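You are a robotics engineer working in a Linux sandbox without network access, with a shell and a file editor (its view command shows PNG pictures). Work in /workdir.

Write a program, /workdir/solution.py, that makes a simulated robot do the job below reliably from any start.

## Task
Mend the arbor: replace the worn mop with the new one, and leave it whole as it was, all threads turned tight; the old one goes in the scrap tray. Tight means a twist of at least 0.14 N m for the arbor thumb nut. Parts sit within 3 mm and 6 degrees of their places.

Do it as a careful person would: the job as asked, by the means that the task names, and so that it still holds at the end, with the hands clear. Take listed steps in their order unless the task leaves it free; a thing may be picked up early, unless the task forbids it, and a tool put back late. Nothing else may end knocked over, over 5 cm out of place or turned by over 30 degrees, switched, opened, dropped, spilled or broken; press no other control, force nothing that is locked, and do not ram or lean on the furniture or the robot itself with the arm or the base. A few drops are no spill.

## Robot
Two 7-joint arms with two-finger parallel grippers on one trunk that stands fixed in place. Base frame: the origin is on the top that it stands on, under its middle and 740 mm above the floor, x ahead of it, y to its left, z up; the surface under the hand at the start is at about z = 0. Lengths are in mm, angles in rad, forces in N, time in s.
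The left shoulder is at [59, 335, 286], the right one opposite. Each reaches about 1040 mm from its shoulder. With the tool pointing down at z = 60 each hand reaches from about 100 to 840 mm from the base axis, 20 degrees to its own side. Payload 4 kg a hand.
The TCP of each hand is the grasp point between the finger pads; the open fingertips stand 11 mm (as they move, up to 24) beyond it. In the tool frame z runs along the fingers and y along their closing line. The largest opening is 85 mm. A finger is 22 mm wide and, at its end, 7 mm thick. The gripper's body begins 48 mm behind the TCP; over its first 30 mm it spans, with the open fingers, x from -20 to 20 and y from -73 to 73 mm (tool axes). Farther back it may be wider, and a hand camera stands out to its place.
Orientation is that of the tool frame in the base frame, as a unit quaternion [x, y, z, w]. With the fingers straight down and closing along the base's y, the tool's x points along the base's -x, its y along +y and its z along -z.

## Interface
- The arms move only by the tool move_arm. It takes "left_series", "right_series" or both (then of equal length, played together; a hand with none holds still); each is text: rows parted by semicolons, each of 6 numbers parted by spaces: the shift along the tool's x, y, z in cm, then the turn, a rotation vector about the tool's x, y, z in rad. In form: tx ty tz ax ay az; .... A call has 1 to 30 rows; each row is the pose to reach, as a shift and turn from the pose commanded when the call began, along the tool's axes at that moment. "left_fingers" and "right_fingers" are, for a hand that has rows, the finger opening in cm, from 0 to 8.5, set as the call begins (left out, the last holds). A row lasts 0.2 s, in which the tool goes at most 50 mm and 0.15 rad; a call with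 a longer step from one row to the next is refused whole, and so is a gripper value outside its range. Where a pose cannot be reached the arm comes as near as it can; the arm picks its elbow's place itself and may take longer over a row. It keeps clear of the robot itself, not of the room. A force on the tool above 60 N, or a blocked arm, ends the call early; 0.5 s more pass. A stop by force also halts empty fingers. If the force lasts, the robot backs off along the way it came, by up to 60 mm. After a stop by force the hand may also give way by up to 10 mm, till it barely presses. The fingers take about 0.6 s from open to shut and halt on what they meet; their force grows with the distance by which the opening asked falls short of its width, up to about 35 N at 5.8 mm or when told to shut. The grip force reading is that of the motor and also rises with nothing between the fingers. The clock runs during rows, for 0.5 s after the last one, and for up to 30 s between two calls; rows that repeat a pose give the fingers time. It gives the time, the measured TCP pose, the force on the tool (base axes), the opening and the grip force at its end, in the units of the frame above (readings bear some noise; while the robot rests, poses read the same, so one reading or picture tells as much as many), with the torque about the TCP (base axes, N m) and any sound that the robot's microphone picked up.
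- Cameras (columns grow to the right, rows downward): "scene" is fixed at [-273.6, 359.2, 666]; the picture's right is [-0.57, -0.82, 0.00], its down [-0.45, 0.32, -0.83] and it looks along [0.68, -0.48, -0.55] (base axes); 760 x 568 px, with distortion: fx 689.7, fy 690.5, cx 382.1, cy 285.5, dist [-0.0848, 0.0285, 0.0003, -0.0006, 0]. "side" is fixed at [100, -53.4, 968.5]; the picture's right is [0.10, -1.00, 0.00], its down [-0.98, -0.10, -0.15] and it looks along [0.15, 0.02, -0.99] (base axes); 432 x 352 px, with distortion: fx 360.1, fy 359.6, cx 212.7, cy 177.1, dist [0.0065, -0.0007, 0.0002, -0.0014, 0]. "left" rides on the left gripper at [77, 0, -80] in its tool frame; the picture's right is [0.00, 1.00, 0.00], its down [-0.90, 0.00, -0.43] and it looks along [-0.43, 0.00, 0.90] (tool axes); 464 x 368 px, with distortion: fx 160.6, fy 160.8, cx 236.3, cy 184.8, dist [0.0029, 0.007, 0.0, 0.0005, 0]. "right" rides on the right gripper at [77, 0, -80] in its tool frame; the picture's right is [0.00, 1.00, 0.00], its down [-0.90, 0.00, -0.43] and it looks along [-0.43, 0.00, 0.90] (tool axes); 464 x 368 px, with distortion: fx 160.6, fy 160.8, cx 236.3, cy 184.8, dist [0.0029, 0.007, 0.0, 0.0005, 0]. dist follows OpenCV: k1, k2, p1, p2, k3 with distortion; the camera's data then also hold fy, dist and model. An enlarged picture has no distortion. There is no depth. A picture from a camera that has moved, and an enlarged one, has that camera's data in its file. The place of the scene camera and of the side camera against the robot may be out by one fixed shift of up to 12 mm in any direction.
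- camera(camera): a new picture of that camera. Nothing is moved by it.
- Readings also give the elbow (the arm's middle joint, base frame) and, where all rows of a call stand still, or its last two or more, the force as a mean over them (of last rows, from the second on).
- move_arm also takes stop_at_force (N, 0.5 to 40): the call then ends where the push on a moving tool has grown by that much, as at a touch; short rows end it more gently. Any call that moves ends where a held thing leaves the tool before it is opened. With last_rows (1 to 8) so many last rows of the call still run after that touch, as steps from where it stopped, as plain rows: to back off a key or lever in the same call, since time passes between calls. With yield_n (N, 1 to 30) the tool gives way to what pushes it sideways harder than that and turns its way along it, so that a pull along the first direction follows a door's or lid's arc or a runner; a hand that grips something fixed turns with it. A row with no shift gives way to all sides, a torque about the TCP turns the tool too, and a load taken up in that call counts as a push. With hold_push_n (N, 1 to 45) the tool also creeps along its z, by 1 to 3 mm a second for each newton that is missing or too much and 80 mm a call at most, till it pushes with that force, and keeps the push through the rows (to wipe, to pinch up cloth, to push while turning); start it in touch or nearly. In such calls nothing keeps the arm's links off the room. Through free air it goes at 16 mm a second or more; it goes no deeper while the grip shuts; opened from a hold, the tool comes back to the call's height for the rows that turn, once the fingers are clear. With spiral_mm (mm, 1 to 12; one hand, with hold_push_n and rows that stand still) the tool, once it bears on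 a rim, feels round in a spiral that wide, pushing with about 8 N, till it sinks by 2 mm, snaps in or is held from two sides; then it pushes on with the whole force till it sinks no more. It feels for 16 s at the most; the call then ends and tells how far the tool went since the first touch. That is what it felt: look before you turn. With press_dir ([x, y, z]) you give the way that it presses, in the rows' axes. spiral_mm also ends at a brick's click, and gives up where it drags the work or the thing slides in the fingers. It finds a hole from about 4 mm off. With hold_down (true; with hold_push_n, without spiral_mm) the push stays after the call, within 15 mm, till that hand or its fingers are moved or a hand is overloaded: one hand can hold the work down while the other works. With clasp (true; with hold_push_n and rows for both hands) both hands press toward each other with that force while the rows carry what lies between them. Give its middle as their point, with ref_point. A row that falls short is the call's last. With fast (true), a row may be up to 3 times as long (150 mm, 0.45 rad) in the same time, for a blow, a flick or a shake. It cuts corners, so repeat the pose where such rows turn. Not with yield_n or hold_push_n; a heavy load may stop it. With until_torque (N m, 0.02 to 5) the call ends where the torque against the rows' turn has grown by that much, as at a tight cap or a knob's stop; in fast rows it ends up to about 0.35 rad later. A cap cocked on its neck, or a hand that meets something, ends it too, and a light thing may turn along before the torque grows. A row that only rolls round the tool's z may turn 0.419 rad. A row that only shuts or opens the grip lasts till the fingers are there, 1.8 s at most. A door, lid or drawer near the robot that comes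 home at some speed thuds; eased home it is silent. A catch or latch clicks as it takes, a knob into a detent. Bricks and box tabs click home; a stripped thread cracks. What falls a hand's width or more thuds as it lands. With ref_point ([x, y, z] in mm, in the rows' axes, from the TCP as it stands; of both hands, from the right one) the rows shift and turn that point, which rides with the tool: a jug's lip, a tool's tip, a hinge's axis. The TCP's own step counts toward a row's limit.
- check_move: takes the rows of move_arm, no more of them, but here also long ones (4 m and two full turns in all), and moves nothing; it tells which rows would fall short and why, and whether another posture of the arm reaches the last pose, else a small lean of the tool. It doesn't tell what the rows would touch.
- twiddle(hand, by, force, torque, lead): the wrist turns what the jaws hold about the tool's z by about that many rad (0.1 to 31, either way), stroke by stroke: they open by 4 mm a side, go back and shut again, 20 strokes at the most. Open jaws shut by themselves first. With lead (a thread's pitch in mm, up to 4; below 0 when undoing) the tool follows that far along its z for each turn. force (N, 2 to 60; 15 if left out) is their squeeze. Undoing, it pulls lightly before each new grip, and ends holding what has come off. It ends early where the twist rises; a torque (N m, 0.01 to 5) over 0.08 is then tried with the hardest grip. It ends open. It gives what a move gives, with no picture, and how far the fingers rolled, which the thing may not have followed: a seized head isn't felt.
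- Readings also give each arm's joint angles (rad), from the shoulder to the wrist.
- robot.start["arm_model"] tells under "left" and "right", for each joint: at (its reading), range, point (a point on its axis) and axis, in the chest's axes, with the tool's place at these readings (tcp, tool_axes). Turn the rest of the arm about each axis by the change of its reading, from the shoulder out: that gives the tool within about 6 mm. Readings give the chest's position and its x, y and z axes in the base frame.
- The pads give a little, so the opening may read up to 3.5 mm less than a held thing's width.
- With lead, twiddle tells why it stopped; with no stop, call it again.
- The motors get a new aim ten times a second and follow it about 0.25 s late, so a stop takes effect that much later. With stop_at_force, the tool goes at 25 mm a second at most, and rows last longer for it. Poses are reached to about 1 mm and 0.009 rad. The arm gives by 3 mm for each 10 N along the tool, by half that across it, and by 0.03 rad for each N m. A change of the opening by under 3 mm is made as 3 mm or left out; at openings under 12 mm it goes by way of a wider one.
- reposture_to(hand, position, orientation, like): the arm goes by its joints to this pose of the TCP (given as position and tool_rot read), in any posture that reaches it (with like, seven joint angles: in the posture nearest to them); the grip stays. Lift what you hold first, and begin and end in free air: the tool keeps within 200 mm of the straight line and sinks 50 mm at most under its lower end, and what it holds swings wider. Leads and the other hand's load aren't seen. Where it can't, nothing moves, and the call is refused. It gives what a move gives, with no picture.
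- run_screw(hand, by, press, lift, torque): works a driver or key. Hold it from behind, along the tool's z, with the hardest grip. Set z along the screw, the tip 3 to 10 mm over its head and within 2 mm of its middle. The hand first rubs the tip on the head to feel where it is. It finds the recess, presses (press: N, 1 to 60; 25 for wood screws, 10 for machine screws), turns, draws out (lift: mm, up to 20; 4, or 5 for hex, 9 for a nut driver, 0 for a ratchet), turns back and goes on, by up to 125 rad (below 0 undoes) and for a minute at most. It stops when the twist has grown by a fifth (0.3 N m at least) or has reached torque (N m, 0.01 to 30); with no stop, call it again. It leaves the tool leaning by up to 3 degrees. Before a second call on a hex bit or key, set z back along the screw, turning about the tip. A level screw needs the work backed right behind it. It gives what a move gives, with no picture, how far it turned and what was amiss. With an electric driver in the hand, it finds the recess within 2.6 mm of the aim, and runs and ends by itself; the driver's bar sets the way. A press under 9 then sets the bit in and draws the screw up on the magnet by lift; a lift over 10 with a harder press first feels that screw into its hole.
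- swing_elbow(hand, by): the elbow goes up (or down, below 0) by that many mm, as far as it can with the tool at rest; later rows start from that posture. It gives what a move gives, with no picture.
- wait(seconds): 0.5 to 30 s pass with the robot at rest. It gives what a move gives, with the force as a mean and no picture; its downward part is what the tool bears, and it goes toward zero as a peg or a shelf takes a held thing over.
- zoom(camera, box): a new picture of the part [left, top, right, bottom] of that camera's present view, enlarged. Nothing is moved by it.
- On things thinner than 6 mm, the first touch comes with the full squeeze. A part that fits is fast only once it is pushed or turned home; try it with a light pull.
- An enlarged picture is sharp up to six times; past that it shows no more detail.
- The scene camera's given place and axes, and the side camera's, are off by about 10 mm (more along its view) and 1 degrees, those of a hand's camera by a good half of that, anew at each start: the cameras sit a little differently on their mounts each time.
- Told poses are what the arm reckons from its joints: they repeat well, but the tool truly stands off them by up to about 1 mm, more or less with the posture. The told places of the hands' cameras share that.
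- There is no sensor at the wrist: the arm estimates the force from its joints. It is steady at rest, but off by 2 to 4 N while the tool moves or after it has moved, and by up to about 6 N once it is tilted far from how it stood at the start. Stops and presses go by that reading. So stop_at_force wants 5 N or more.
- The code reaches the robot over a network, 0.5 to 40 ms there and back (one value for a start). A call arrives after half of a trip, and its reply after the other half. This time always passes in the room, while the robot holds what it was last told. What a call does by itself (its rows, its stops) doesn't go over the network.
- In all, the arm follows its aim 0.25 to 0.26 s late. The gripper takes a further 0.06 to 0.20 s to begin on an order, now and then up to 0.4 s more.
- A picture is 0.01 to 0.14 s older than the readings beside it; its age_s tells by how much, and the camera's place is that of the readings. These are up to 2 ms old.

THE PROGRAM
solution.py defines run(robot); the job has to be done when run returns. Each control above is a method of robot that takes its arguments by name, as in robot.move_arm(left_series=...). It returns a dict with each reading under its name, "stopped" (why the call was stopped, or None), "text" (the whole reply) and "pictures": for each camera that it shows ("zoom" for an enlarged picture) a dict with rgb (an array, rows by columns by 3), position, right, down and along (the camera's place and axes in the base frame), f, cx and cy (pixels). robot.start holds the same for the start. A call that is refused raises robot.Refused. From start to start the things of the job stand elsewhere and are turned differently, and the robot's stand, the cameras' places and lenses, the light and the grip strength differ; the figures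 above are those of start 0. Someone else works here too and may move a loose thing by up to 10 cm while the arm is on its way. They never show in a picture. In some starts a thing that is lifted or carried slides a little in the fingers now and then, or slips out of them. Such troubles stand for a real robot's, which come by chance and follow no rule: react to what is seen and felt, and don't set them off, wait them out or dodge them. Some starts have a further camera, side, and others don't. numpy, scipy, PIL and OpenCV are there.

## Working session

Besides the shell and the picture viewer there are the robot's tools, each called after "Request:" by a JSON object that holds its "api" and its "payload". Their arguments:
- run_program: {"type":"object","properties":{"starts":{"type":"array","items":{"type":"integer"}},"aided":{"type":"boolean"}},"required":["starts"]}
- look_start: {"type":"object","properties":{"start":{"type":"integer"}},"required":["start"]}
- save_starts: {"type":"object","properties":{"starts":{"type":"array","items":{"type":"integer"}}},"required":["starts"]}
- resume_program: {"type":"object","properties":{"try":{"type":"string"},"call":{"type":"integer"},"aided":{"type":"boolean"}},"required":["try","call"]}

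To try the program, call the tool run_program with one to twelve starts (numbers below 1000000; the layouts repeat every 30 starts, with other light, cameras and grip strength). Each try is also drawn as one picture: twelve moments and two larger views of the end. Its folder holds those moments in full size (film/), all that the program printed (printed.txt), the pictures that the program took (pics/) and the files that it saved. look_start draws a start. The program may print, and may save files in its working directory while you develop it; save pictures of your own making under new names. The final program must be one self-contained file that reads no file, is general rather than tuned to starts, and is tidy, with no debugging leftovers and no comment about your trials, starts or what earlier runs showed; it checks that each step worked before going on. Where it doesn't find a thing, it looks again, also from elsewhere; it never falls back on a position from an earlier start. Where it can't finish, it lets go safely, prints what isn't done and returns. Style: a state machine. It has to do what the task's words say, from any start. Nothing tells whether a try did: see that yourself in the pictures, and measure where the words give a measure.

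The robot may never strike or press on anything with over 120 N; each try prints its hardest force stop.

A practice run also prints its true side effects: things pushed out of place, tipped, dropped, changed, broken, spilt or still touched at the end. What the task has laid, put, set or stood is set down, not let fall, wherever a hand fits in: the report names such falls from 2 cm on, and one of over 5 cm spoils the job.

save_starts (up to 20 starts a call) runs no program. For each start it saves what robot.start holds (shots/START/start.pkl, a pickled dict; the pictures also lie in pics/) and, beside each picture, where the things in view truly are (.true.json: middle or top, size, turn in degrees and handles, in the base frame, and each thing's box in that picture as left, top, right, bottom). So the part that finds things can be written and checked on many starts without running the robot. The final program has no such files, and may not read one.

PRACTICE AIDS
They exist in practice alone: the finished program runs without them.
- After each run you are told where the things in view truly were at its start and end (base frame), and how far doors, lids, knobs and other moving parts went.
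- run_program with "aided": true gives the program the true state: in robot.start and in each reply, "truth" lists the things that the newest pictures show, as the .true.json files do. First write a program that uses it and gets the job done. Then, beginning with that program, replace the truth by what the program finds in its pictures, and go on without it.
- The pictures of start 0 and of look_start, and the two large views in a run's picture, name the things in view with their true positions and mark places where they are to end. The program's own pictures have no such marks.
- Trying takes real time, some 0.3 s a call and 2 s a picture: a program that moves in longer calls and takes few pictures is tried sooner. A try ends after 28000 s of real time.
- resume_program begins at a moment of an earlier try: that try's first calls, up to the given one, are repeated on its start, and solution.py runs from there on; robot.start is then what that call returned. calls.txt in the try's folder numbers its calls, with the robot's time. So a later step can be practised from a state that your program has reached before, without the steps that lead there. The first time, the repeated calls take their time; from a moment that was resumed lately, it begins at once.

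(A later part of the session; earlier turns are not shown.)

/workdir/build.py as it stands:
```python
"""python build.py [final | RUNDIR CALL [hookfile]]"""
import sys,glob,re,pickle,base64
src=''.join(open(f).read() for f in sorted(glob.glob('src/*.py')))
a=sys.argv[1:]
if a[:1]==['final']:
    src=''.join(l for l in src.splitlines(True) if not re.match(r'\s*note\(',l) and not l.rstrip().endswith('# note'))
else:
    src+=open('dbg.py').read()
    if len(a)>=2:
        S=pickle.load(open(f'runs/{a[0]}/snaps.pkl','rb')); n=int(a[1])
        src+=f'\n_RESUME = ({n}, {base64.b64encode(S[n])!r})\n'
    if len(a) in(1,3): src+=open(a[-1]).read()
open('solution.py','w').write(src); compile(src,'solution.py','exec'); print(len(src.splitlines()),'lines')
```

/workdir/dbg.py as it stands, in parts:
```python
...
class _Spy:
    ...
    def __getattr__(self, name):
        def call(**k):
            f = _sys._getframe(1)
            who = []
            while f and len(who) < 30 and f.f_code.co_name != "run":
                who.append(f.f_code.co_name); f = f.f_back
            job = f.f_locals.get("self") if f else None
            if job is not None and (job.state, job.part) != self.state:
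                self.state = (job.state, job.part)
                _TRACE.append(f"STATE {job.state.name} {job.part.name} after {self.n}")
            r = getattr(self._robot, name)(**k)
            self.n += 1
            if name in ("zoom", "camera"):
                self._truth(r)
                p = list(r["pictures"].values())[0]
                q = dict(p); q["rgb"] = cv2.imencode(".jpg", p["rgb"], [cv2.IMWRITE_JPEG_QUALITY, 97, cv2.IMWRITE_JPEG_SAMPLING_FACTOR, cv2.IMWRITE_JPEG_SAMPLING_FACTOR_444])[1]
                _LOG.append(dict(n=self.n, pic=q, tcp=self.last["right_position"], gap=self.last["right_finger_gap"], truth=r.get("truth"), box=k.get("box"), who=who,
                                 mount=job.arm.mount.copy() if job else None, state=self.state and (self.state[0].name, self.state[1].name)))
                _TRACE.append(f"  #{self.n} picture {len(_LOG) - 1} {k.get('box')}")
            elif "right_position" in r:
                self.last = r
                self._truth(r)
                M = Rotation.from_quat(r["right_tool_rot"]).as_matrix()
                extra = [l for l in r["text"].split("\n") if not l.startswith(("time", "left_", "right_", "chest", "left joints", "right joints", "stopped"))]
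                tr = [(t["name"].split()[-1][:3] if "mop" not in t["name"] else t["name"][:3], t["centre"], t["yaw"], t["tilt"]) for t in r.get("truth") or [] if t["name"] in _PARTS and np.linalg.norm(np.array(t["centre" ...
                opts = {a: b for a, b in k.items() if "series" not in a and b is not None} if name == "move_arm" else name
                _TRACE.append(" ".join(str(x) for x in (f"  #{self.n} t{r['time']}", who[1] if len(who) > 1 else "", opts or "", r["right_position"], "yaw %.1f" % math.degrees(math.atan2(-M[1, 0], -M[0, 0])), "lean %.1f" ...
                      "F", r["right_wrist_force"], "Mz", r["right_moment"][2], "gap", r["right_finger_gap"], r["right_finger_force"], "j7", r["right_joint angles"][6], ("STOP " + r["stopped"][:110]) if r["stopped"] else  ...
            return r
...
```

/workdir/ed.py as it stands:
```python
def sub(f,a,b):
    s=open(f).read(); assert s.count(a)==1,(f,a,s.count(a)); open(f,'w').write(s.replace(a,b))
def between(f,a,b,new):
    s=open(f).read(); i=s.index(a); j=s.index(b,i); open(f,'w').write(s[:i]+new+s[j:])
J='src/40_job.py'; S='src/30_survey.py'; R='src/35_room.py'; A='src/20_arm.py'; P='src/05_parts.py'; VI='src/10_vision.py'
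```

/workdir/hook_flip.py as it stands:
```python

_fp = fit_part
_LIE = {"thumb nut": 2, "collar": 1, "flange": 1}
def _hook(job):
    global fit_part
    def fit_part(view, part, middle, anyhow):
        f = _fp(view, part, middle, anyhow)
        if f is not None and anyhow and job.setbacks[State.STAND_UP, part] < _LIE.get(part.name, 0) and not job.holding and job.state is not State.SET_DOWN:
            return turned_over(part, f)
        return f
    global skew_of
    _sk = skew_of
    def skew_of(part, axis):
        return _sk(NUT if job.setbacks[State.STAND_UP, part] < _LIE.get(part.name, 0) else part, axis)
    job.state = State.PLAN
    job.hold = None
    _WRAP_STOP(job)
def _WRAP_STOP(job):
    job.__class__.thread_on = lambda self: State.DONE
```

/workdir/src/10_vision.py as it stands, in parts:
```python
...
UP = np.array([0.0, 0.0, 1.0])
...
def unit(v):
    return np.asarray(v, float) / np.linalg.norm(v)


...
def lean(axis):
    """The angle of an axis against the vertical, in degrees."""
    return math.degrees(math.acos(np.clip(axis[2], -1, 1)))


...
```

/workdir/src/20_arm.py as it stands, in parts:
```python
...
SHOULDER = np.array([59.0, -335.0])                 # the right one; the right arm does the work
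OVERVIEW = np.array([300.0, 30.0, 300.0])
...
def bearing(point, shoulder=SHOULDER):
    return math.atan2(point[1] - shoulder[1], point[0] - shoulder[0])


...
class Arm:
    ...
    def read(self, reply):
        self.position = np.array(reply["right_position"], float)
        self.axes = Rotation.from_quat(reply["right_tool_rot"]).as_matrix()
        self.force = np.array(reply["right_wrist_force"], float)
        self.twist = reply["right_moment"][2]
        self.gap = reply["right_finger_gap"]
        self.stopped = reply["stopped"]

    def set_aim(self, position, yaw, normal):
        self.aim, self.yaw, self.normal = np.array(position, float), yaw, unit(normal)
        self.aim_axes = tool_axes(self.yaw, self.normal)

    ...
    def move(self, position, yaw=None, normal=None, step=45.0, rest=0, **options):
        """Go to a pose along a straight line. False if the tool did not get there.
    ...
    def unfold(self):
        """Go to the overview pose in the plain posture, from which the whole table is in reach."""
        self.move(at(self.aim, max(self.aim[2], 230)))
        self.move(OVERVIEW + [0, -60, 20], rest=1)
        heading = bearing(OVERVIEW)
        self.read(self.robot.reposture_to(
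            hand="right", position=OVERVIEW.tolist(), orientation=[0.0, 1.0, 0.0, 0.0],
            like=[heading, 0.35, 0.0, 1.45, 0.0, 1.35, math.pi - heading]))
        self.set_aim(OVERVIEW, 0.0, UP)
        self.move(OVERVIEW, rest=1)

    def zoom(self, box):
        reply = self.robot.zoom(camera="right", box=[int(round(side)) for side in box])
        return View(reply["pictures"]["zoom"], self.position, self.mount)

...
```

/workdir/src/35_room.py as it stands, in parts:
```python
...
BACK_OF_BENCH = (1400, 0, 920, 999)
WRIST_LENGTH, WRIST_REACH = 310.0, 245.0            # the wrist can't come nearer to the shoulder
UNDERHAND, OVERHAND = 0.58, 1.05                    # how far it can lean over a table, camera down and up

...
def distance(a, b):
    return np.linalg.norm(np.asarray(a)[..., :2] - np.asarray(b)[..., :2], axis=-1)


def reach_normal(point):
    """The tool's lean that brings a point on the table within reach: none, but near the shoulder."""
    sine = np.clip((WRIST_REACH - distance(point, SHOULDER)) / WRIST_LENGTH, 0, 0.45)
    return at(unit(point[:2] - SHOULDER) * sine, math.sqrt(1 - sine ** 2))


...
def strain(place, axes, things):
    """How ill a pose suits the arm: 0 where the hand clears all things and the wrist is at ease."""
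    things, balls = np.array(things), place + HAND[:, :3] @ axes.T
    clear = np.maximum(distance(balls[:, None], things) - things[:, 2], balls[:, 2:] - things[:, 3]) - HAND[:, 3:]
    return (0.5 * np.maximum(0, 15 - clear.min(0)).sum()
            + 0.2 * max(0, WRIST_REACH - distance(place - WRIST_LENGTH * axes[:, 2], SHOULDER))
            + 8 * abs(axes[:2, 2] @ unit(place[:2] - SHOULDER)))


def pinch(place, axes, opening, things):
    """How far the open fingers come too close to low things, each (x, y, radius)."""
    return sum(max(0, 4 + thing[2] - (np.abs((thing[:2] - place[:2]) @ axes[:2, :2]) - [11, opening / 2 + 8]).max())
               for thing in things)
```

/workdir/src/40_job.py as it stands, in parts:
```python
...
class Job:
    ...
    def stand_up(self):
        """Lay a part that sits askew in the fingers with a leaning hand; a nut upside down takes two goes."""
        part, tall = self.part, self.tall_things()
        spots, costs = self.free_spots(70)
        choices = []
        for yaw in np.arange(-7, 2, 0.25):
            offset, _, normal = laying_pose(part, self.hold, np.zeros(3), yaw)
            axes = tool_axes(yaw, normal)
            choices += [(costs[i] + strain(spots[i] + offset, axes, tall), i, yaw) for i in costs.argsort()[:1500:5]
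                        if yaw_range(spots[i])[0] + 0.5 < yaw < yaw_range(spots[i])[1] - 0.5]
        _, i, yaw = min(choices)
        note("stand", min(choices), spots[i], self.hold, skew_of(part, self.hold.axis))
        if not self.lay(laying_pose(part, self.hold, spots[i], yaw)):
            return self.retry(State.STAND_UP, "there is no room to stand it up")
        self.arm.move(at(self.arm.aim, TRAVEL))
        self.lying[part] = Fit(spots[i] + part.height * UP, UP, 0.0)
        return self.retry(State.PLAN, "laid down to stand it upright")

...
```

```bash
cd /workdir; cat > e4.py <<'EOF'
from ed import *
sub(R,'''WRIST_LENGTH, WRIST_REACH = 310.0, 245.0            # the wrist can't come nearer to the shoulder
''','''WRIST_LENGTH = 310.0
WRIST_NEAR, WRIST_FAR = 245.0, 520.0                # from the shoulder, for a hand that is free to lean
''')
sub(R,'(WRIST_REACH - distance(point, SHOULDER))','(WRIST_NEAR - distance(point, SHOULDER))')
between(R,'    return (0.5 * np.maximum(0, 15','def pinch','''    reach = distance(place - WRIST_LENGTH * axes[:, 2], SHOULDER)
    return (0.5 * np.maximum(0, 15 - clear.min(0)).sum() + 0.2 * max(0, WRIST_NEAR - reach, reach - WRIST_FAR)
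            + 8 * abs(axes[:2, 2] @ unit(place[:2] - SHOULDER)))


''')
between(A,'        self.move(OVERVIEW + [0, -60, 20]','    def zoom','''        self.move(OVERVIEW + [0, -60, 20], normal=UP, rest=1)
        heading = bearing(OVERVIEW)
        try:
            self.read(self.robot.reposture_to(
                hand="right", position=OVERVIEW.tolist(), orientation=[0.0, 1.0, 0.0, 0.0],
                like=[heading, 0.35, 0.0, 1.45, 0.0, 1.35, math.pi - heading]))
            self.set_aim(OVERVIEW, 0.0, UP)
        except self.robot.Refused:
            pass
        self.move(OVERVIEW, 0.0, UP, rest=1)

''')
sub(J,'''            choices += [(costs[i] + strain(spots[i] + offset, axes, tall), i, yaw) for i in costs.argsort()[:1500:5]
''','''            choices += [(costs[i] + 4 * strain(spots[i] + offset, axes, tall), i, yaw)
                        for i in np.flatnonzero(costs < costs.min() + 35)[::5]
''')
sub('dbg.py','lean(M[:, 2])','lean(-M[:, 2])')
EOF
python e4.py; python build.py 016_start4 193 hook_flip.py
```

```text
1445 lines
```

Request:
{"api": "resume_program", "payload": {"try": "016_start4", "call": 193, "aided": true}}

```text
start 4: the program ran to its end; ended at 1496 s after 611 calls; force stops 0; side effects: pa nut is still touched; pressed on wallx- with the arm or base; picture: runs/020_start4/film.png
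truly, at the start (base frame, mm): polishing arbor middle [220.0, 61.0, 70.0], turned -91.0 degrees; felt wheel middle [220.0, 61.0, 72.0], turned -91.0 degrees; new mop middle [298.0, 247.0, 17.0], turned 78.0 degrees; arbor flange middle [220.0, 61.0, 108.0], turned -91.0 degrees; arbor collar middle [220.0, 61.0, 120.0], turned -91.0 degrees; arbor thumb nut middle [220.0, 61.0, 136.0], turned -91.0 degrees; worn mop middle [220.0, 61.0, 97.0], turned -91.0 degrees; scrap top [267.0, -143.0, 4.0], turned -99.0 degrees; arbor leaflet middle [533.0, 63.0, 133.0], turned -101.0 degrees; scrap tray middle [267.0, -143.0, 14.0], turned -99.0 degrees; copper wire spool middle [625.0, 675.0, 24.0], turned 90.0 degrees; duster middle [268.0, 600.0, 23.0], its own corners [[304.0, 623.0, 1.0], [247.0, 682.0, 1.0], [290.0, 688.0, 28.0], [219.0, 519.0, 1.0]], 18% lying open; mop peg board middle [240.0, 310.0, 10.0], turned -90.0 degrees; brass wire spool middle [610.0, 760.0, 24.0], turned 90.0 degrees
truly, at the end (base frame, mm): polishing arbor middle [220.0, 61.0, 70.0], turned -91.0 degrees; felt wheel middle [220.0, 61.0, 72.0], turned -91.0 degrees; new mop middle [220.0, 62.0, 97.0], turned 121.0 degrees; arbor flange middle [220.0, 61.0, 108.0], turned 22.0 degrees; arbor collar middle [220.0, 61.0, 120.0], turned -116.0 degrees; arbor thumb nut middle [220.0, 61.0, 143.0], turned -5.0 degrees; worn mop middle [268.0, -143.0, 11.0], turned -135.0 degrees; scrap top [267.0, -143.0, 4.0], turned -99.0 degrees; scrap tray middle [267.0, -143.0, 14.0], turned -99.0 degrees; duster middle [268.0, 600.0, 23.0], its own corners [[304.0, 623.0, 1.0], [247.0, 682.0, 1.0], [290.0, 688.0, 28.0], [219.0, 519.0, 1.0]], 18% lying open; mop peg board middle [240.0, 310.0, 10.0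], turned -90.0 degrees; arbor leaflet middle [533.0, 63.0, 133.0], turned -101.0 degrees
flange: laid down to stand it upright
flange: not where it was
flange: laid down to stand it upright
collar: there is no room to stand it up
collar: laid down to stand it upright
thumb nut: there is no room to stand it up
thumb nut: laid down to stand it upright
thumb nut: not where it was
thumb nut: not in sight
thumb nut: not in sight
thumb nut: not in sight
thumb nut: not in sight
thumb nut: laid down to stand it upright
```

```bash
cd /workdir; grep -v '^  #' runs/020_start4/trace.txt | grep -v 'STATE \(GRASP\|LIFT\|CHECK\)\|NOTE \(tip\|held\|enter\|seated\)' | cut -c1-170 | head -70; grep 'reach\|blocked\|meet' runs/020_start4/trace.txt | cut -c1-330 | head
```

```text
STATE LOCATE flange after 193
    NOTE fits flange 1 [(0.89, 0, 0.06)]
    NOTE sight flange [353.34 -30.22   4.  ] ([352.58 -30.39   1.05] [ 0.  0. -1.] 0.89)
    NOTE fits flange 1 [(0.88, 0, 0.05)]
    NOTE sight flange [353.21 -30.39   4.  ] ([353.2  -30.74   0.73] [-0.  0. -1.] 0.88)
    NOTE stand (19.08 2947 -1.25) [ 396. -228.    0.] ([ 7.64  0.   25.73] [0.55 0.   0.84] 1.00) 2.56
STATE STAND_UP flange after 211
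PRINT flange: laid down to stand it upright
STATE LOCATE flange after 220
    NOTE fits flange 1 [(0.19, 0, 0.03)]
    NOTE sight flange [ 396. -228.    4.] None
    NOTE fits flange 1 [(0.32, 0, -0.09), (0.38, 28, -0.2)]
    NOTE sight flange [ 396. -228.    4.] None
PRINT flange: not where it was
STATE SEARCH flange after 229
    NOTE blot [ 88.74 306.45  12.  ] -54.49
    NOTE blot [  90.73 -304.12   12.  ] -51.44
    NOTE blot [ 393.03 -236.5    12.  ] 135.81
    NOTE fits flange 1 [(0.19, 0, -0.02), (0.49, 89, -0.2)]
    NOTE sight flange [ 393.03 -236.5     8.  ] None
    NOTE fits flange 1 [(0.24, 0, -0.01), (0.7, 90, -0.24)]
    NOTE sight flange [ 393.03 -236.5     8.  ] ([ 386.39 -225.02   17.16] [-0.31  0.95  0.01] 0.70)
    NOTE fits flange 1 [(0.32, 0, -0.1), (0.68, 90, -0.26)]
    NOTE sight flange [ 387.89 -229.18   16.34] ([ 386.64 -224.78   17.12] [-0.31  0.95  0.01] 0.68)
STATE LOCATE flange after 248
    NOTE fits flange 1 [(0.33, 0, 0.02), (0.69, 90, -0.23)]
    NOTE sight flange [ 388.02 -229.03   16.3 ] ([ 386.61 -224.79   17.14] [-0.31  0.95  0.01] 0.69)
    NOTE stand (19.64 1668 -1.50) [ 318. -306.    0.] ([ 4.05  0.   18.54] [ 1.    0.   -0.01] 1.00) 1.56
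STATE STAND_UP flange after 257
PRINT flange: laid down to stand it upright
STATE LOCATE flange after 265
    NOTE fits flange 1 [(0.89, 0, 0.09)]
    NOTE sight flange [ 318. -306.    4.] ([ 317.33 -307.03    9.19] [-0.  0.  1.] 0.89)
STATE FIT_ON flange after 276
    NOTE fits new mop 1 [(0.69, 0, 1.0)]
    NOTE sight new mop [219.45  62.08  97.  ] ([219.08  61.84 105.57] [-0. -0.  1.] 0.69)
    NOTE fits flange 1 [(0.71, 0, 0.23)]
    NOTE sight flange [245.22  85.89 172.7 ] ([244.43  85.14 177.96] [-0. -0.  1.] 0.71)
    NOTE fits flange 1 [(0.65, 0, 0.1)]
    NOTE sight flange [219.4   62.14 108.  ] ([219.58  61.52 112.76] [ 0. -0.  1.] 0.65)
STATE LOCATE collar after 292
    NOTE fits collar 1 [(0.91, 0, -0.03)]
    NOTE sight collar [341.79 120.42   8.  ] ([341.43 120.52   1.19] [-0.  0. -1.] 0.91)
    NOTE fits collar 1 [(0.94, 0, 0.1)]
    NOTE sight collar [342.06 120.27   8.  ] ([341.34 120.28   0.91] [ 0. -0. -1.] 0.94)
    NOTE stand (20.16 1668 -1.50) [ 318. -306.    0.] ([ 9.97 -0.   27.9 ] [ 0.55 -0.    0.84] 1.00) 2.56
STATE STAND_UP collar after 310
PRINT collar: there is no room to stand it up
    NOTE stand (18.19 3075 -4.50) [ 390. -258.    0.] ([ 9.97 -0.   27.9 ] [ 0.55 -0.    0.84] 1.00) -0.58
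PRINT collar: laid down to stand it upright
STATE LOCATE collar after 327
    NOTE fits collar 1 [(0.89, 0, 0.04)]
    NOTE sight collar [ 390. -258.    8.] ([ 389.97 -257.83   17.23] [-0. -0.  1.] 0.89)
STATE FIT_ON collar after 339
    NOTE fits flange 1 [(0.63, 0, -0.01)]
    NOTE sight flange [219.91  61.82 108.  ] ([219.5   61.62 112.6 ] [ 0. -0.  1.] 0.63)
    NOTE fits collar 1 [(0.72, 0, 0.2)]
    NOTE sight collar [245.19  85.39 175.  ] ([244.54  84.84 183.83] [-0.  0.  1.] 0.72)
    NOTE fits collar 1 [(0.73, 0, -0.06)]
    NOTE sight collar [219.63  61.74 120.  ] ([219.07  60.98 129.18] [ 0. -0.  1.] 0.73)
STATE LOCATE thumb nut after 353
    NOTE fits thumb nut 1 [(0.8, 0, 2.09)]
    NOTE fits thumb nut -1 [(0.63, 0, 2.17), (0.63, 17, 2.09)]
    NOTE sight thumb nut [341.68  41.75   7.  ] ([341.54  42.22   0.67] [-0.  0. -1.] 0.80)
    NOTE fits thumb nut 1 [(0.76, 0, 1.38)]
    NOTE fits thumb nut -1 [(0.6, 0, 1.33), (0.61, 18, 1.41)]
    NOTE sight thumb nut [341.69  41.87   7.  ] ([342.42  40.56   1.82] [-0.  0. -1.] 0.76)
    NOTE stand (18.93 1949 -1.50) [ 342. -294.    0.] ([ 8.69 -0.   27.63] [ 0.55 -0.    0.84] 1.00) 2.57
STATE STAND_UP thumb nut after 371
PRINT thumb nut: there is no room to stand it up
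  #313 t582.9 move {'stop_at_force': 12} [320.8, -334.0, 134.8] yaw -86.9 lean 58.4 F [0.9, 2.7, -2.4] Mz -0.26 gap 20.2 36.2 j7 2.243 STOP stopped in row 16 (right hand): the arm was blocked (upper arm on something outside); the commanded pose is no ['the right upper arm leant on something, up to 170 N', 'hardest press of base,
  #374 t704.1 move {'stop_at_force': 12} [342.2, -320.5, 180.3] yaw -86.7 lean 58.6 F [0.7, -0.3, -2.0] Mz -0.2 gap 29.5 35.5 j7 2.028 STOP stopped in row 6 (right hand): the arm was blocked (upper arm on something outside); the commanded pose is now ['the right upper arm leant on something, up to 129 N', 'hardest press of base,
  #426 t810.8 move {'right_fingers': 4.4} [270.7, 339.3, 200.4] yaw -12.0 lean 0.2 F [2.2, -1.9, -2.2] Mz -0.06 gap 43.9 0.0 j7 1.656  ['right hand out of reach, approached as far as the arm can: row 14 (row 14: joint 4 at its end (1 is at the shoulder); short by 45.0 mm and 0.052 rad)', 'hardest press of base, trunk or arm so f
  #427 t811.6 move  [270.1, 338.0, 209.4] yaw -12.1 lean 0.7 F [1.6, -1.6, -0.3] Mz -0.08 gap 43.9 0.2 j7 1.644  ['right hand out of reach, approached as far as the arm can: row 1 (row 1: joint 4 at its end (1 is at the shoulder); short by 20.0 mm and 0.0 rad)', 'hardest press of base, trunk or arm so far: 169 N', 'stops so far:
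  #431 t822.1 move  [260.0, 328.7, 238.7] yaw -0.0 lean 0.4 F [-0.5, -2.4, -1.1] Mz -0.18 gap 43.9 0.0 j7 1.866  ['right hand out of reach, approached as far as the arm can: row 8 (row 8: joint 4 at its end (1 is at the shoulder); short by 24.0 mm and 0.0 rad)', 'hardest press of base, trunk or arm so far: 169 N', 'stops so far:
  #432 t823.2 move {'stop_at_force': 12, 'right_fingers': 4.4} [259.1, 332.0, 233.7] yaw -0.1 lean 0.5 F [0.4, -1.5, -0.2] Mz -0.15 gap 43.9 0.1 j7 1.864  ['right hand out of reach, approached as far as the arm can: row 2 (row 2: joint 4 at its end (1 is at the shoulder); short by 4.0 mm and 0.0 rad)', 'hardest press of base, tr
  #433 t824.2 move {'stop_at_force': 12, 'right_fingers': 4.4} [257.7, 336.0, 227.9] yaw -0.0 lean 0.8 F [1.5, -1.7, -1.0] Mz -0.06 gap 43.9 0.0 j7 1.862  ['right hand out of reach, approached as far as the arm can: row 2 (row 2: joint 4 at its end (1 is at the shoulder); short by 4.0 mm and 0.0 rad)', 'hardest press of base, tr
  #435 t826.4 move {'right_fingers': 4.4} [257.4, 337.4, 227.1] yaw -0.0 lean 1.0 F [1.4, -1.1, -1.5] Mz -0.02 gap 43.9 0.1 j7 1.861  ['right hand out of reach, approached as far as the arm can: row 1 (row 1: joint 4 at its end (1 is at the shoulder); short by 41.0 mm and 0.0 rad)', 'hardest press of base, trunk or arm so far: 1
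  #440 t835.0 move  [277.3, 323.1, 238.0] yaw -0.1 lean 0.3 F [1.5, -0.9, 0.4] Mz -0.12 gap 43.9 0.0 j7 1.892  ['right hand out of reach, approached as far as the arm can: row 7 (row 7: joint 4 at its end (1 is at the shoulder); short by 8.0 mm and 0.0 rad)', 'hardest press of base, trunk or arm so far: 169 N', 'stops so far: 2'
  #441 t836.2 move {'stop_at_force': 12, 'right_fingers': 4.4} [277.4, 326.5, 232.7] yaw -0.1 lean 0.5 F [1.2, -0.1, -0.1] Mz -0.05 gap 43.9 0.0 j7 1.89  ['right hand out of reach, approached as far as the arm can: row 2 (row 2: joint 4 at its end (1 is at the shoulder); short by 4.0 mm and 0.0 rad)', 'hardest press of base, tru
```

```bash
cd /workdir; ls; wc -l src/*; cat build.py; cat src/00_head.py src/05_parts.py
```

```text
build.py
chk.py
dbg.py
ds.py
e1.py
e2.py
e3.py
e4.py
ed.py
explib.py
gather.py
hook_flip.py
mont.py
mounts.pkl
off.py
pics
runs
shots
showlog.py
solution.py
src
start0
summ.py
t1.py
t10.py
t11.py
t12.py
t13.py
t14.py
t15.py
t16.py
t2.py
t3.py
t4.py
t5.py
t6.py
t7.py
t8.py
t9.py
tr.py
   16 src/00_head.py
   40 src/05_parts.py
  282 src/10_vision.py
  178 src/20_arm.py
   92 src/30_survey.py
   73 src/35_room.py
  584 src/40_job.py
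 1265 total
"""python build.py [final | RUNDIR CALL [hookfile]]"""
import sys,glob,re,pickle,base64
src=''.join(open(f).read() for f in sorted(glob.glob('src/*.py')))
a=sys.argv[1:]
if a[:1]==['final']:
    src=''.join(l for l in src.splitlines(True) if not re.match(r'\s*note\(',l) and not l.rstrip().endswith('# note'))
else:
    src+=open('dbg.py').read()
    if len(a)>=2:
        S=pickle.load(open(f'runs/{a[0]}/snaps.pkl','rb')); n=int(a[1])
        src+=f'\n_RESUME = ({n}, {base64.b64encode(S[n])!r})\n'
    if len(a) in(1,3): src+=open(a[-1]).read()
open('solution.py','w').write(src); compile(src,'solution.py','exec'); print(len(src.splitlines()),'lines')
"""Replace the worn mop of a polishing arbor.

The right arm unscrews the thumb nut, sets nut, collar and flange aside, lays the worn mop in
the scrap tray, builds the stack up again on the new mop and turns the nut tight. Everything
is found with that arm's hand camera, which is first calibrated on the nut.
"""
import math
from collections import Counter, namedtuple
from enum import Enum, auto

import cv2
import numpy as np
from scipy.optimize import least_squares
from scipy.spatial.transform import Rotation


# ---------------------------------------------------------------- the parts (mm)

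# seat: height of its underside on the arbor; grip: the TCP's height over its underside;
# opening: of the fingers around it; warm: whether it is brown or yellow round its hole;
# edges: what the camera sees of its top (see `outline`); wall: and more of it from aslant
Part = namedtuple("Part", "name radius height seat grip opening warm edges wall")


def wall(radius, top, bottom):
    return ("sides", radius, (top, bottom)), ("near", radius, bottom)


MOP_EDGES = (("ring", 4.4, 0), ("ring", 9.95, 0), ("ring", 14.7, 0), ("ring", 19.7, 0), ("far", 27.05, 0))
NUT = Part("thumb nut", 15, 14, 129, 26, 44, True,
           (("ring", 14.9, 0.1), ("near", 14.15, 0), ("ring", 4.35, 0), ("near", 14.9, 8.8)),
           wall(14.9, 0.5, 8.8)[:1])
NUT_UNDERSIDE = (("ring", 4.35, 0.4), ("near", 7.7, 0.6), ("ring", 14.9, 4.3), *wall(14.9, 4.7, 13))
COLLAR = Part("collar", 10, 16, 112, 28, 38, False,
              (("ring", 10, 0.6), ("near", 9.4, 0), ("ring", 4.9, 0), ("far", 4.4, 0.6), ("near", 10, 15.3)),
              wall(10, 0.6, 15.3)[:1])
FLANGE = Part("flange", 16, 8, 104, 26, 48, False,
              (("ring", 15.9, 0.6), ("near", 15.3, 0), ("ring", 4.9, 0), ("far", 4.45, 0.6)), wall(15.9, 0.6, 7.4))
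WORN_MOP = Part("worn mop", 28, 14, 90, 22, 72, True, MOP_EDGES, ())
NEW_MOP = Part("new mop", 28, 14, 90, 23, 72, True, MOP_EDGES, ())
FELT_WHEEL = Part("felt wheel", 25, 12, 66, 0, 0, True, (("ring", 25, 0.4), ("near", 10, 0), ("ring", 10, -11.5)), ())

OLD_STACK = (FELT_WHEEL, WORN_MOP, FLANGE, COLLAR, NUT)
NEW_STACK = (FELT_WHEEL, NEW_MOP, FLANGE, COLLAR, NUT)

SPINDLE_TIP = 140.0
SPINDLE_EDGES = (("ring", 2.95, 0), ("sides", 4, (1.5, 10)))
PITCH = 1.25
THREAD_LENGTH = 7.5                                 # from the nut's first catch to its seat
BASE_HEIGHT = 30.0
PEG_TOP, PEG_EDGES = 19.0, (("ring", 2.7, 0), ("sides", 3, (1, 7)))
TRAY_RIM, TRAY_FLOOR = 28.0, 4.0
LEVELS = (0.0, 10.0, BASE_HEIGHT)                   # the table, the peg board and the arbor's base
TIGHT = 0.14                                        # N m
```

```bash
cd /workdir; cat src/10_vision.py src/20_arm.py
```

```text
# ---------------------------------------------------------------- geometry

UP = np.array([0.0, 0.0, 1.0])
CAMERA_PLACE = np.array([77.0, 0.0, -80.0])         # nominal, in the tool frame
CAMERA_AXES = np.array([[0.0, 1.0, 0.0],            # right, down, along
                        [-0.9027, 0.0, -0.4303],
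                        [-0.4303, 0.0, 0.9027]])


def unit(v):
    return np.asarray(v, float) / np.linalg.norm(v)


def rotation(vector):
    return Rotation.from_rotvec(vector).as_matrix()


def lean(axis):
    """The angle of an axis against the vertical, in degrees."""
    return math.degrees(math.acos(np.clip(axis[2], -1, 1)))


def tool_axes(yaw, normal=UP):
    """The tool pointing against `normal`; at yaw 0 its camera is on the robot's side."""
    upright = rotation(UP * yaw) @ np.diag([-1.0, 1.0, -1.0])
    hinge = np.cross(UP, normal)
    sine = np.linalg.norm(hinge)
    if sine < 1e-6:
        return upright
    return rotation(hinge / sine * math.atan2(sine, normal[2])) @ upright


def at(xy, z):
    return np.array([xy[0], xy[1], z], float)


class View:
    """An undistorted hand-camera picture and the tool pose that it was taken from."""

    def __init__(self, picture, tcp, mount):
        told = np.array([picture["right"], picture["down"], picture["along"]])
        self.rgb = picture["rgb"]
        self.focal = picture["f"]
        self.principal = np.array([picture["cx"], picture["cy"]])
        self.tcp = np.array(tcp, float)
        self.tool = Rotation.from_matrix(told.T @ CAMERA_AXES).as_matrix()
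        self.set_mount(mount)

    def set_mount(self, mount):
        self.place, self.axes = camera_pose(self.tcp, self.tool, mount)

    def project(self, points):
        local = (np.asarray(points) - self.place) @ self.axes.T
        return self.principal + self.focal * local[..., :2] / np.maximum(local[..., 2:], 1.0)

    def scale(self, point):
        """Pixels per mm at a point."""
        return self.focal / ((point - self.place) @ self.axes[2])

    def shifted(self, point, level, normal=UP):
        """A seen point, moved along its line of sight until its height along `normal` is `level`."""
        ray = point - self.place
        return self.place + ray * (level - self.place @ normal) / (ray @ normal)

    def top_view(self, corner, shape, z, cell):
        """The picture laid on the level plane z: rows run along x, columns along y."""
        i, j = np.mgrid[:shape[0], :shape[1]]
        plane = np.stack([corner[0] + i * cell, corner[1] + j * cell, np.full(i.shape, z)], -1)
        pixels = self.project(plane).astype(np.float32)
        image = self.rgb.astype(np.float32)
        shrink = cell * self.scale(plane[shape[0] // 2, shape[1] // 2])
        if shrink > 1.3:
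            image = cv2.GaussianBlur(image, (0, 0), min(3.0, 0.4 * shrink))
        top = cv2.remap(image, pixels, None, cv2.INTER_LINEAR, borderMode=cv2.BORDER_REPLICATE)
        return top, self.shows(pixels)

    def shows(self, pixels):
        return np.all((pixels >= 1) & (pixels <= np.array(self.rgb.shape[1::-1]) - 2), -1)


def camera_pose(tcp, tool, mount):
    """Place and axes of the hand camera; `mount` is its shift and turn off the nominal."""
    return tcp + tool @ (CAMERA_PLACE + mount[:3]), CAMERA_AXES @ rotation(mount[3:]).T @ tool.T


# ---------------------------------------------------------------- finding round parts by their edges

Fit = namedtuple("Fit", "top axis score")
GOOD_FIT = 0.5
SEEN_HIGH = 0.8                                     # blurred edges make a part look this much nearer


def outline(edges, top, axis, eye):
    """Points and tangents of the edges of a round part, as seen from `eye`.

    An edge is (kind, radius, depth under the top face): a whole "ring", the "near" or
    "far" half of one, or the two "sides" of the wall between two depths.
    """
    towards = eye - top
    front = unit(towards - axis * (towards @ axis) + 1e-6)
    side = np.cross(axis, front)
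    points, tangents = [], []
    for kind, radius, depth in edges:
        if kind == "sides":
            depths = np.arange(depth[0], depth[1], 0.7)[:, None]
            for sign in (-1, 1):
                points.append(top + sign * radius * side - depths * axis)
                tangents.append(np.tile(axis, (len(depths), 1)))
            continue
        start, span = {"ring": (0, 360), "near": (-75, 150), "far": (100, 160)}[kind]
        count = int(np.clip(radius * 8, 48, 120) * span / 360)
        angle = np.radians(start + span * (np.arange(count) + 0.5) / count)[:, None]
        points.append(top - depth * axis + radius * (np.cos(angle) * front + np.sin(angle) * side))
        tangents.append(np.cos(angle) * side - np.sin(angle) * front)
    return np.vstack(points), np.vstack(tangents)


def edge_field(image, blur):
    """Edge strength (0 to 1) times the doubled edge direction, as a complex number a pixel."""
    tone = cv2.GaussianBlur(np.log(image.astype(np.float32) + 12), (0, 0), blur)
    across = cv2.Sobel(tone, cv2.CV_32F, 1, 0) / 8
    down = cv2.Sobel(tone, cv2.CV_32F, 0, 1) / 8
    field = np.sum((across + 1j * down) ** 2, -1)
    size = np.abs(field)
    floor = max(0.04 / blur, 2.5 * math.sqrt(np.percentile(size, 35)))
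    return field / (size + 1e-9) * (size / (size + floor ** 2))


def search_level(view, edges, around, reach, count=1, axis=UP):
    """The likeliest places of a part with a given axis whose top lies level with `around`."""
    radius = max(edge[1] for edge in edges)
    cell = max(0.3, 1.0 / view.scale(around), reach / 250)
    points, tangents = outline(edges, around, axis, view.place)

    def on_plane(p):
        rays = p - view.place
        return (view.place + rays * (around[2] - view.place[2]) / rays[:, 2:] - around)[:, :2] / cell

    spots = on_plane(points)
    along = on_plane(points + 0.1 * tangents) - spots
    normal = (along[:, 0] - 1j * along[:, 1]) / (np.hypot(*along.T) + 1e-9)
    half = int(np.abs(spots).max()) + 2
    kernel = np.zeros((2 * half + 1,) * 2, complex)
    np.add.at(kernel, tuple((np.round(spots).astype(int) + half).T), normal ** 2 / len(spots))

    size = int(reach / cell) + half
    corner = around[:2] - size * cell
    top, seen = view.top_view(corner, (2 * size + 1,) * 2, around[2], cell)
    field = edge_field(top, 1.0) * seen
    score = sum(cv2.filter2D(f.astype(np.float32), -1, k.astype(np.float32))
                for f, k in ((field.real, kernel.real), (field.imag, kernel.imag)))
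    score = cv2.GaussianBlur(score, (0, 0), max(0.6, 0.025 * radius / cell))[half:-half, half:-half]
    found = []
    for _ in range(count):
        i, j = np.unravel_index(score.argmax(), score.shape)
        found.append(Fit(at(corner + (np.array([i, j]) + half) * cell, around[2]), axis, float(score[i, j])))
        cv2.circle(score, (int(j), int(i)), int(max(3.0, 0.3 * radius) / cell), -1.0, -1)
    return found


def refine(view, edges, top, axis, freedom, slack=1.0, visible=None):
    """Pull the part's outline onto the picture's edges.

    `freedom` holds how far (mm) the top may go along the base's x, y and z, and how far (rad)
    the axis may lean; `slack` is how far (mm) the outline may be off to begin with.
    """
    if not hasattr(view, "field"):
        view.field = edge_field(view.rgb, 1.0)
    top, axis = np.array(top, float), unit(axis)
    stiffness = 1.0 / np.maximum(np.array([*freedom, freedom[3]]), 1e-5) ** 2
    moved = np.zeros(5)
    score = 0.0
    for spread in np.r_[np.geomspace(max(1.0, slack * view.scale(top)), 0.9, 9), 0.9, 0.9]:
        points, tangents = outline(edges, top, axis, view.place)
        pixels = view.project(points)
        keep = view.shows(pixels) & (visible(points) if visible else True)
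        if keep.sum() < 0.4 * len(points):
            return Fit(top, axis, 0.0)
        points, tangents, pixels = points[keep], tangents[keep], pixels[keep]
        along = view.project(points + 0.05 * tangents) - pixels
        normal = along[:, ::-1] * [1, -1] / (np.hypot(*along.T)[:, None] + 1e-9)

        offsets = np.linspace(-2.5, 2.5, 21) * spread
        probes = (pixels[:, None] + offsets[None, :, None] * normal[:, None]).astype(np.float32)
        found = (cv2.remap(view.field.real, probes, None, cv2.INTER_LINEAR)
                 + 1j * cv2.remap(view.field.imag, probes, None, cv2.INTER_LINEAR))
        match = np.maximum(0, (found * (normal[:, :1] - 1j * normal[:, 1:]) ** 2).real)
        score = float(match[:, 10].mean())
        pull = match ** 2 * np.exp(-0.5 * (offsets / spread) ** 2)
        weight = pull.max(1)
        error = (pull @ offsets) / (pull.sum(1) + 1e-6)

        hinges = [unit(np.cross(axis, [0.3, 1, 0.1]))]
        hinges.append(np.cross(axis, hinges[0]))
        motions = [np.broadcast_to(e, points.shape) for e in np.eye(3)]
        motions += [np.cross(hinge, points - top) for hinge in hinges]
        slope = np.stack([((view.project(points + 0.01 * m) - pixels) * normal).sum(1) / 0.01
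                          for m in motions], 1)
        weighted = slope.T * weight / (10 * spread ** 2)
        step = np.linalg.solve(weighted @ slope + np.diag(stiffness),
                               weighted @ (1.6 * error) - stiffness * moved)
        moved += step
        top = top + step[:3]
        axis = rotation(step[3] * hinges[0] + step[4] * hinges[1]) @ axis
    return Fit(top, axis, score)


def best(fits):
    return max(fits, key=lambda fit: fit.score)


def fit_upright(view, edges, around):
    """An upright part whose top is close to `around`."""
    guess = search_level(view, edges, around, 14)[0]
    level = refine(view, edges, guess.top, UP, (8, 8, 0, 0))
    return best(refine(view, edges, top, UP, (8, 8, 10, 0), slack) for top, slack in ((level.top, 0.4), (guess.top, 1.2)))


def fit_aslant(view, edges, middle, height):
    """A part that lies anyhow about `middle`; the fit is of the face that shows."""
    axes = [rotation(UP * math.tau * i / count) @ rotation([0, tilt, 0]) @ UP
            for tilt, count in ((0.3, 6), (0.65, 10), (1.1, 14), (1.57, 18)) for i in range(count)]
    guesses = [search_level(view, edges, middle + axis * height / 2, 14, axis=axis)[0]
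               for axis in axes if axis @ unit(view.place - middle) > 0.15]
    guesses.sort(key=lambda fit: -fit.score)
    return best(refine(view, edges, guess.top, guess.axis, (8, 8, 10, 0.3), slack=1.2) for guess in guesses[:6])


def warmth(view, fit):
    """How much redder than blue a part's face is, round its hole."""
    pixels = view.project(outline([("ring", 6.5, 0)], fit.top, fit.axis, view.place)[0])
    pixels = np.clip(pixels, 0, np.array(view.rgb.shape[1::-1]) - 1).astype(int)
    red, _, blue = np.median(view.rgb[pixels[:, 1], pixels[:, 0]], 0) + 8
    return math.log(red / blue)


def fit_part(view, part, middle, anyhow):
    """A part close to `middle`, or None. Unless it may lie `anyhow`, it is taken to be upright."""
    faces = [(part.edges, part.wall, 1)] + [(NUT_UNDERSIDE, (), -1)] * (anyhow and part is NUT)
    found = []
    for edges, more, sign in faces:
        fits = [fit_upright(view, edges, middle + UP * part.height / 2)]
        if anyhow:
            aslant = fit_aslant(view, edges + more, middle, part.height)
            if lean(aslant.axis) > 6 and aslant.axis @ unit(view.place - middle) > 0.2:
                fits.append(aslant._replace(score=aslant.score - 0.04))
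        note("fits", part.name, sign, [(round(f.score, 2), round(lean(f.axis)), round(warmth(view, f), 2)) for f in fits])
        found += [fit if sign > 0 else turned_over(part, fit) for fit in fits
                  if fit.score > GOOD_FIT and (warmth(view, fit) > 0.5) == part.warm]
    return best(found) if found else None


def turned_over(part, fit):
    return Fit(fit.top - part.height * fit.axis, -fit.axis, fit.score)


def middle_of(part, fit):
    return fit.top - fit.axis * part.height / 2


def solve_mount(sightings, height):
    """The camera's mount and the place of one fixed point, from views of that point.

    A sighting is (view, the point in that camera's axes). Returns the mount, the point and
    the miss of each sighting in mm.
    """
    def misses(x):
        out = []
        for view, seen in sightings:
            place, axes = camera_pose(view.tcp, view.tool, x[:6])
            miss = axes @ (at(x[6:], height) - place) - seen
            ray = unit(seen)
            out.append(miss - 0.9 * ray * (miss @ ray))
        return np.array(out)

    def residuals(x):
        return np.r_[misses(x).ravel() / 0.25, x[:3] / 12, x[3:6] / 0.02]

    view, seen = sightings[0]
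    first = np.r_[np.zeros(6), (view.place + view.axes.T @ seen)[:2]]
    x = least_squares(residuals, first, loss="soft_l1", x_scale=[1, 1, 1, 0.01, 0.01, 0.01, 1, 1]).x
    return x[:6], at(x[6:], height), np.linalg.norm(misses(x), axis=1)


# ---------------------------------------------------------------- the arm and its camera

SHOULDER = np.array([59.0, -335.0])                 # the right one; the right arm does the work
OVERVIEW = np.array([300.0, 30.0, 300.0])
ROLL_STEP = 0.2


def series(rows):
    return ";".join(" ".join(f"{value:.5f}" for value in row) for row in rows)


def turn_between(axes, other):
    """The turn from one set of tool axes to another, as a rotation vector about the first."""
    return Rotation.from_matrix(axes.T @ other).as_rotvec()


def bearing(point, shoulder=SHOULDER):
    return math.atan2(point[1] - shoulder[1], point[0] - shoulder[0])


def yaw_range(point):
    """The yaws that the wrist can take over a point."""
    return bearing(point) - math.radians(350), bearing(point) - math.radians(25)


class Dropped(Exception):
    """What the fingers carried is no longer between them."""


class Arm:
    """The right arm. Rows count from the commanded pose, so that pose is tracked as `aim`."""

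    def __init__(self, robot):
        self.robot = robot
        self.lens = robot.start["pictures"]["right"]
        self.mount = np.zeros(6)
        self.yaw = 0.0
        self.load = None                            # the width of what is being carried
        self.read(robot.start)
        self.adopt_measured()

    def read(self, reply):
        self.position = np.array(reply["right_position"], float)
        self.axes = Rotation.from_quat(reply["right_tool_rot"]).as_matrix()
        self.force = np.array(reply["right_wrist_force"], float)
        self.twist = reply["right_moment"][2]
        self.gap = reply["right_finger_gap"]
        self.stopped = reply["stopped"]

    def set_aim(self, position, yaw, normal):
        self.aim, self.yaw, self.normal = np.array(position, float), yaw, unit(normal)
        self.aim_axes = tool_axes(self.yaw, self.normal)

    def adopt_measured(self):
        normal = -self.axes[:, 2]
        self.set_aim(self.position, self.yaw - turn_between(tool_axes(self.yaw, normal), self.axes)[2], normal)

    def call(self, rows, opening=None, **options):
        if opening is not None:
            options["right_fingers"] = round(opening / 10, 2)
            self.load = None
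        self.read(self.robot.move_arm(right_series=series(rows), **options))
        if self.load and (self.gap < self.load - 6 or "left the tool" in (self.stopped or "")):
            self.load = None
            self.adopt_measured()
            raise Dropped

    def move(self, position, yaw=None, normal=None, step=45.0, rest=0, **options):
        """Go to a pose along a straight line. False if the tool did not get there.

        With `rest` it then stands still for so many rows, and has to be in free air.
        """
        start = np.r_[self.aim, self.yaw, self.normal]
        way = np.r_[position, self.yaw if yaw is None else yaw,
                    self.normal if normal is None else normal] - start
        turn = abs(way[3]) + np.linalg.norm(way[4:])
        count = max(1, math.ceil(np.linalg.norm(way[:3]) / step), math.ceil(turn / 0.135))
        poses = [start + way * min(1.0, (i + 1) / count) for i in range(count + rest)]
        for batch in np.array_split(poses, math.ceil(len(poses) / (21 if turn > 2.8 else 30))):
            self.call([np.r_[self.aim_axes.T @ (pose[:3] - self.aim) / 10,
                             turn_between(self.aim_axes, tool_axes(pose[3], unit(pose[4:])))]
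                       for pose in batch], **options)
            end = batch[-1]
            if self.stopped:
                end = start + way * ((self.position - start[:3]) @ way[:3]) / max(way[:3] @ way[:3], 1e-6)
            self.set_aim(end[:3], end[3], end[4:])
            if self.stopped:
                if "row's line" not in self.stopped:
                    self.adopt_measured()
                return False
        return self.follow_measured() if rest else True

    def follow_measured(self):
        """Keep the tracked aim from drifting, without taking over the scatter of one landing."""
        miss, twist = self.position - self.aim, turn_between(self.aim_axes, self.axes)
        if np.linalg.norm(miss) > 3 or np.linalg.norm(twist) > 0.03:
            self.adopt_measured()
            return False
        self.aim = self.aim + 0.3 * miss
        self.aim_axes = self.aim_axes @ rotation(0.25 * twist)
        return True

    def roll(self, angle, step=ROLL_STEP, rest=0, **options):
        """Turn about the tool's z, counter-clockwise from above, by less than a full turn."""
        count = max(1, math.ceil(abs(angle) / step))
        turns = angle * np.minimum(1, np.arange(1, count + rest + 1) / count)
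        done = 0.0
        for batch in np.array_split(turns, math.ceil(len(turns) / 30)):
            self.call([[0, 0, 0, 0, 0, done - turn] for turn in batch], **options)
            turned = batch[-1] - done
            if self.stopped:
                halfway = self.aim_axes @ rotation([0, 0, -turned / 2])
                turned = turned / 2 - turn_between(halfway, self.axes)[2]
            self.yaw += turned
            self.aim_axes = self.aim_axes @ rotation([0, 0, -turned])
            done += turned
            if self.stopped:
                return False
        return True

    def grip(self, opening):
        self.call([np.zeros(6)], opening=opening)

    def feel_in(self):
        """Feel round for the pin that the held part bears on, and push the part down over it."""
        self.call([np.zeros(6)] * 2, hold_push_n=8, spiral_mm=4)
        self.adopt_measured()

    def unfold(self):
        """Go to the overview pose in the plain posture, from which the whole table is in reach."""
        self.move(at(self.aim, max(self.aim[2], 230)))
        self.move(OVERVIEW + [0, -60, 20], normal=UP, rest=1)
        heading = bearing(OVERVIEW)
        try:
            self.read(self.robot.reposture_to(
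                hand="right", position=OVERVIEW.tolist(), orientation=[0.0, 1.0, 0.0, 0.0],
                like=[heading, 0.35, 0.0, 1.45, 0.0, 1.35, math.pi - heading]))
            self.set_aim(OVERVIEW, 0.0, UP)
        except self.robot.Refused:
            pass
        self.move(OVERVIEW, 0.0, UP, rest=1)

    def zoom(self, box):
        reply = self.robot.zoom(camera="right", box=[int(round(side)) for side in box])
        return View(reply["pictures"]["zoom"], self.position, self.mount)

    def look(self, points, radius):
        """An enlarged picture of all that lies within `radius` of the points."""
        place, axes = camera_pose(self.position, self.axes, self.mount)
        local = (np.atleast_2d(points) - place) @ axes.T
        depth = np.maximum(local[:, 2:], 20.0)
        pixels = [self.lens["cx"], self.lens["cy"]] + self.lens["f"] * local[:, :2] / depth
        margin = self.lens["f"] * radius * np.linalg.norm(local, axis=1, keepdims=True) / depth ** 2
        low, high = (pixels - margin).min(0), (pixels + margin).max(0)
        frame = np.array(self.lens["rgb"].shape[1::-1])
        half = frame / 2 * np.clip(np.max((high - low) / frame), 1 / 6, 1)
        middle = np.clip((low + high) / 2, half, frame - half)
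        return self.zoom([*(middle - half), *(middle + half)])


def park_left_hand(robot):
    """Draw the idle hand back from the work and out to its own side, elbow and all."""
    shoulder = SHOULDER * [1, -1]
    start = np.array(robot.start["left_position"])
    axes = Rotation.from_quat(robot.start["left_tool_rot"]).as_matrix()
    corners = [start, [345, start[1], 290], [320, 580, 290], [200, 640, 290]]
    places = np.vstack([np.linspace(a, b, count + 1)[1:] for a, b, count in zip(corners, corners[1:], (6, 17, 6))])
    reply = robot.move_arm(left_series=series(
        np.r_[axes.T @ (place - start) / 10, axes.T @ UP * (bearing(place, shoulder) - bearing(start, shoulder))]
        for place in places))
    try:
        robot.reposture_to(hand="left", position=reply["left_position"], orientation=reply["left_tool_rot"],
                           like=[-bearing(places[-1], shoulder), 0.25, 0.0, 1.7, 0.0, 1.2,
                                 math.pi + bearing(start, shoulder)])
    except robot.Refused:
        pass
```

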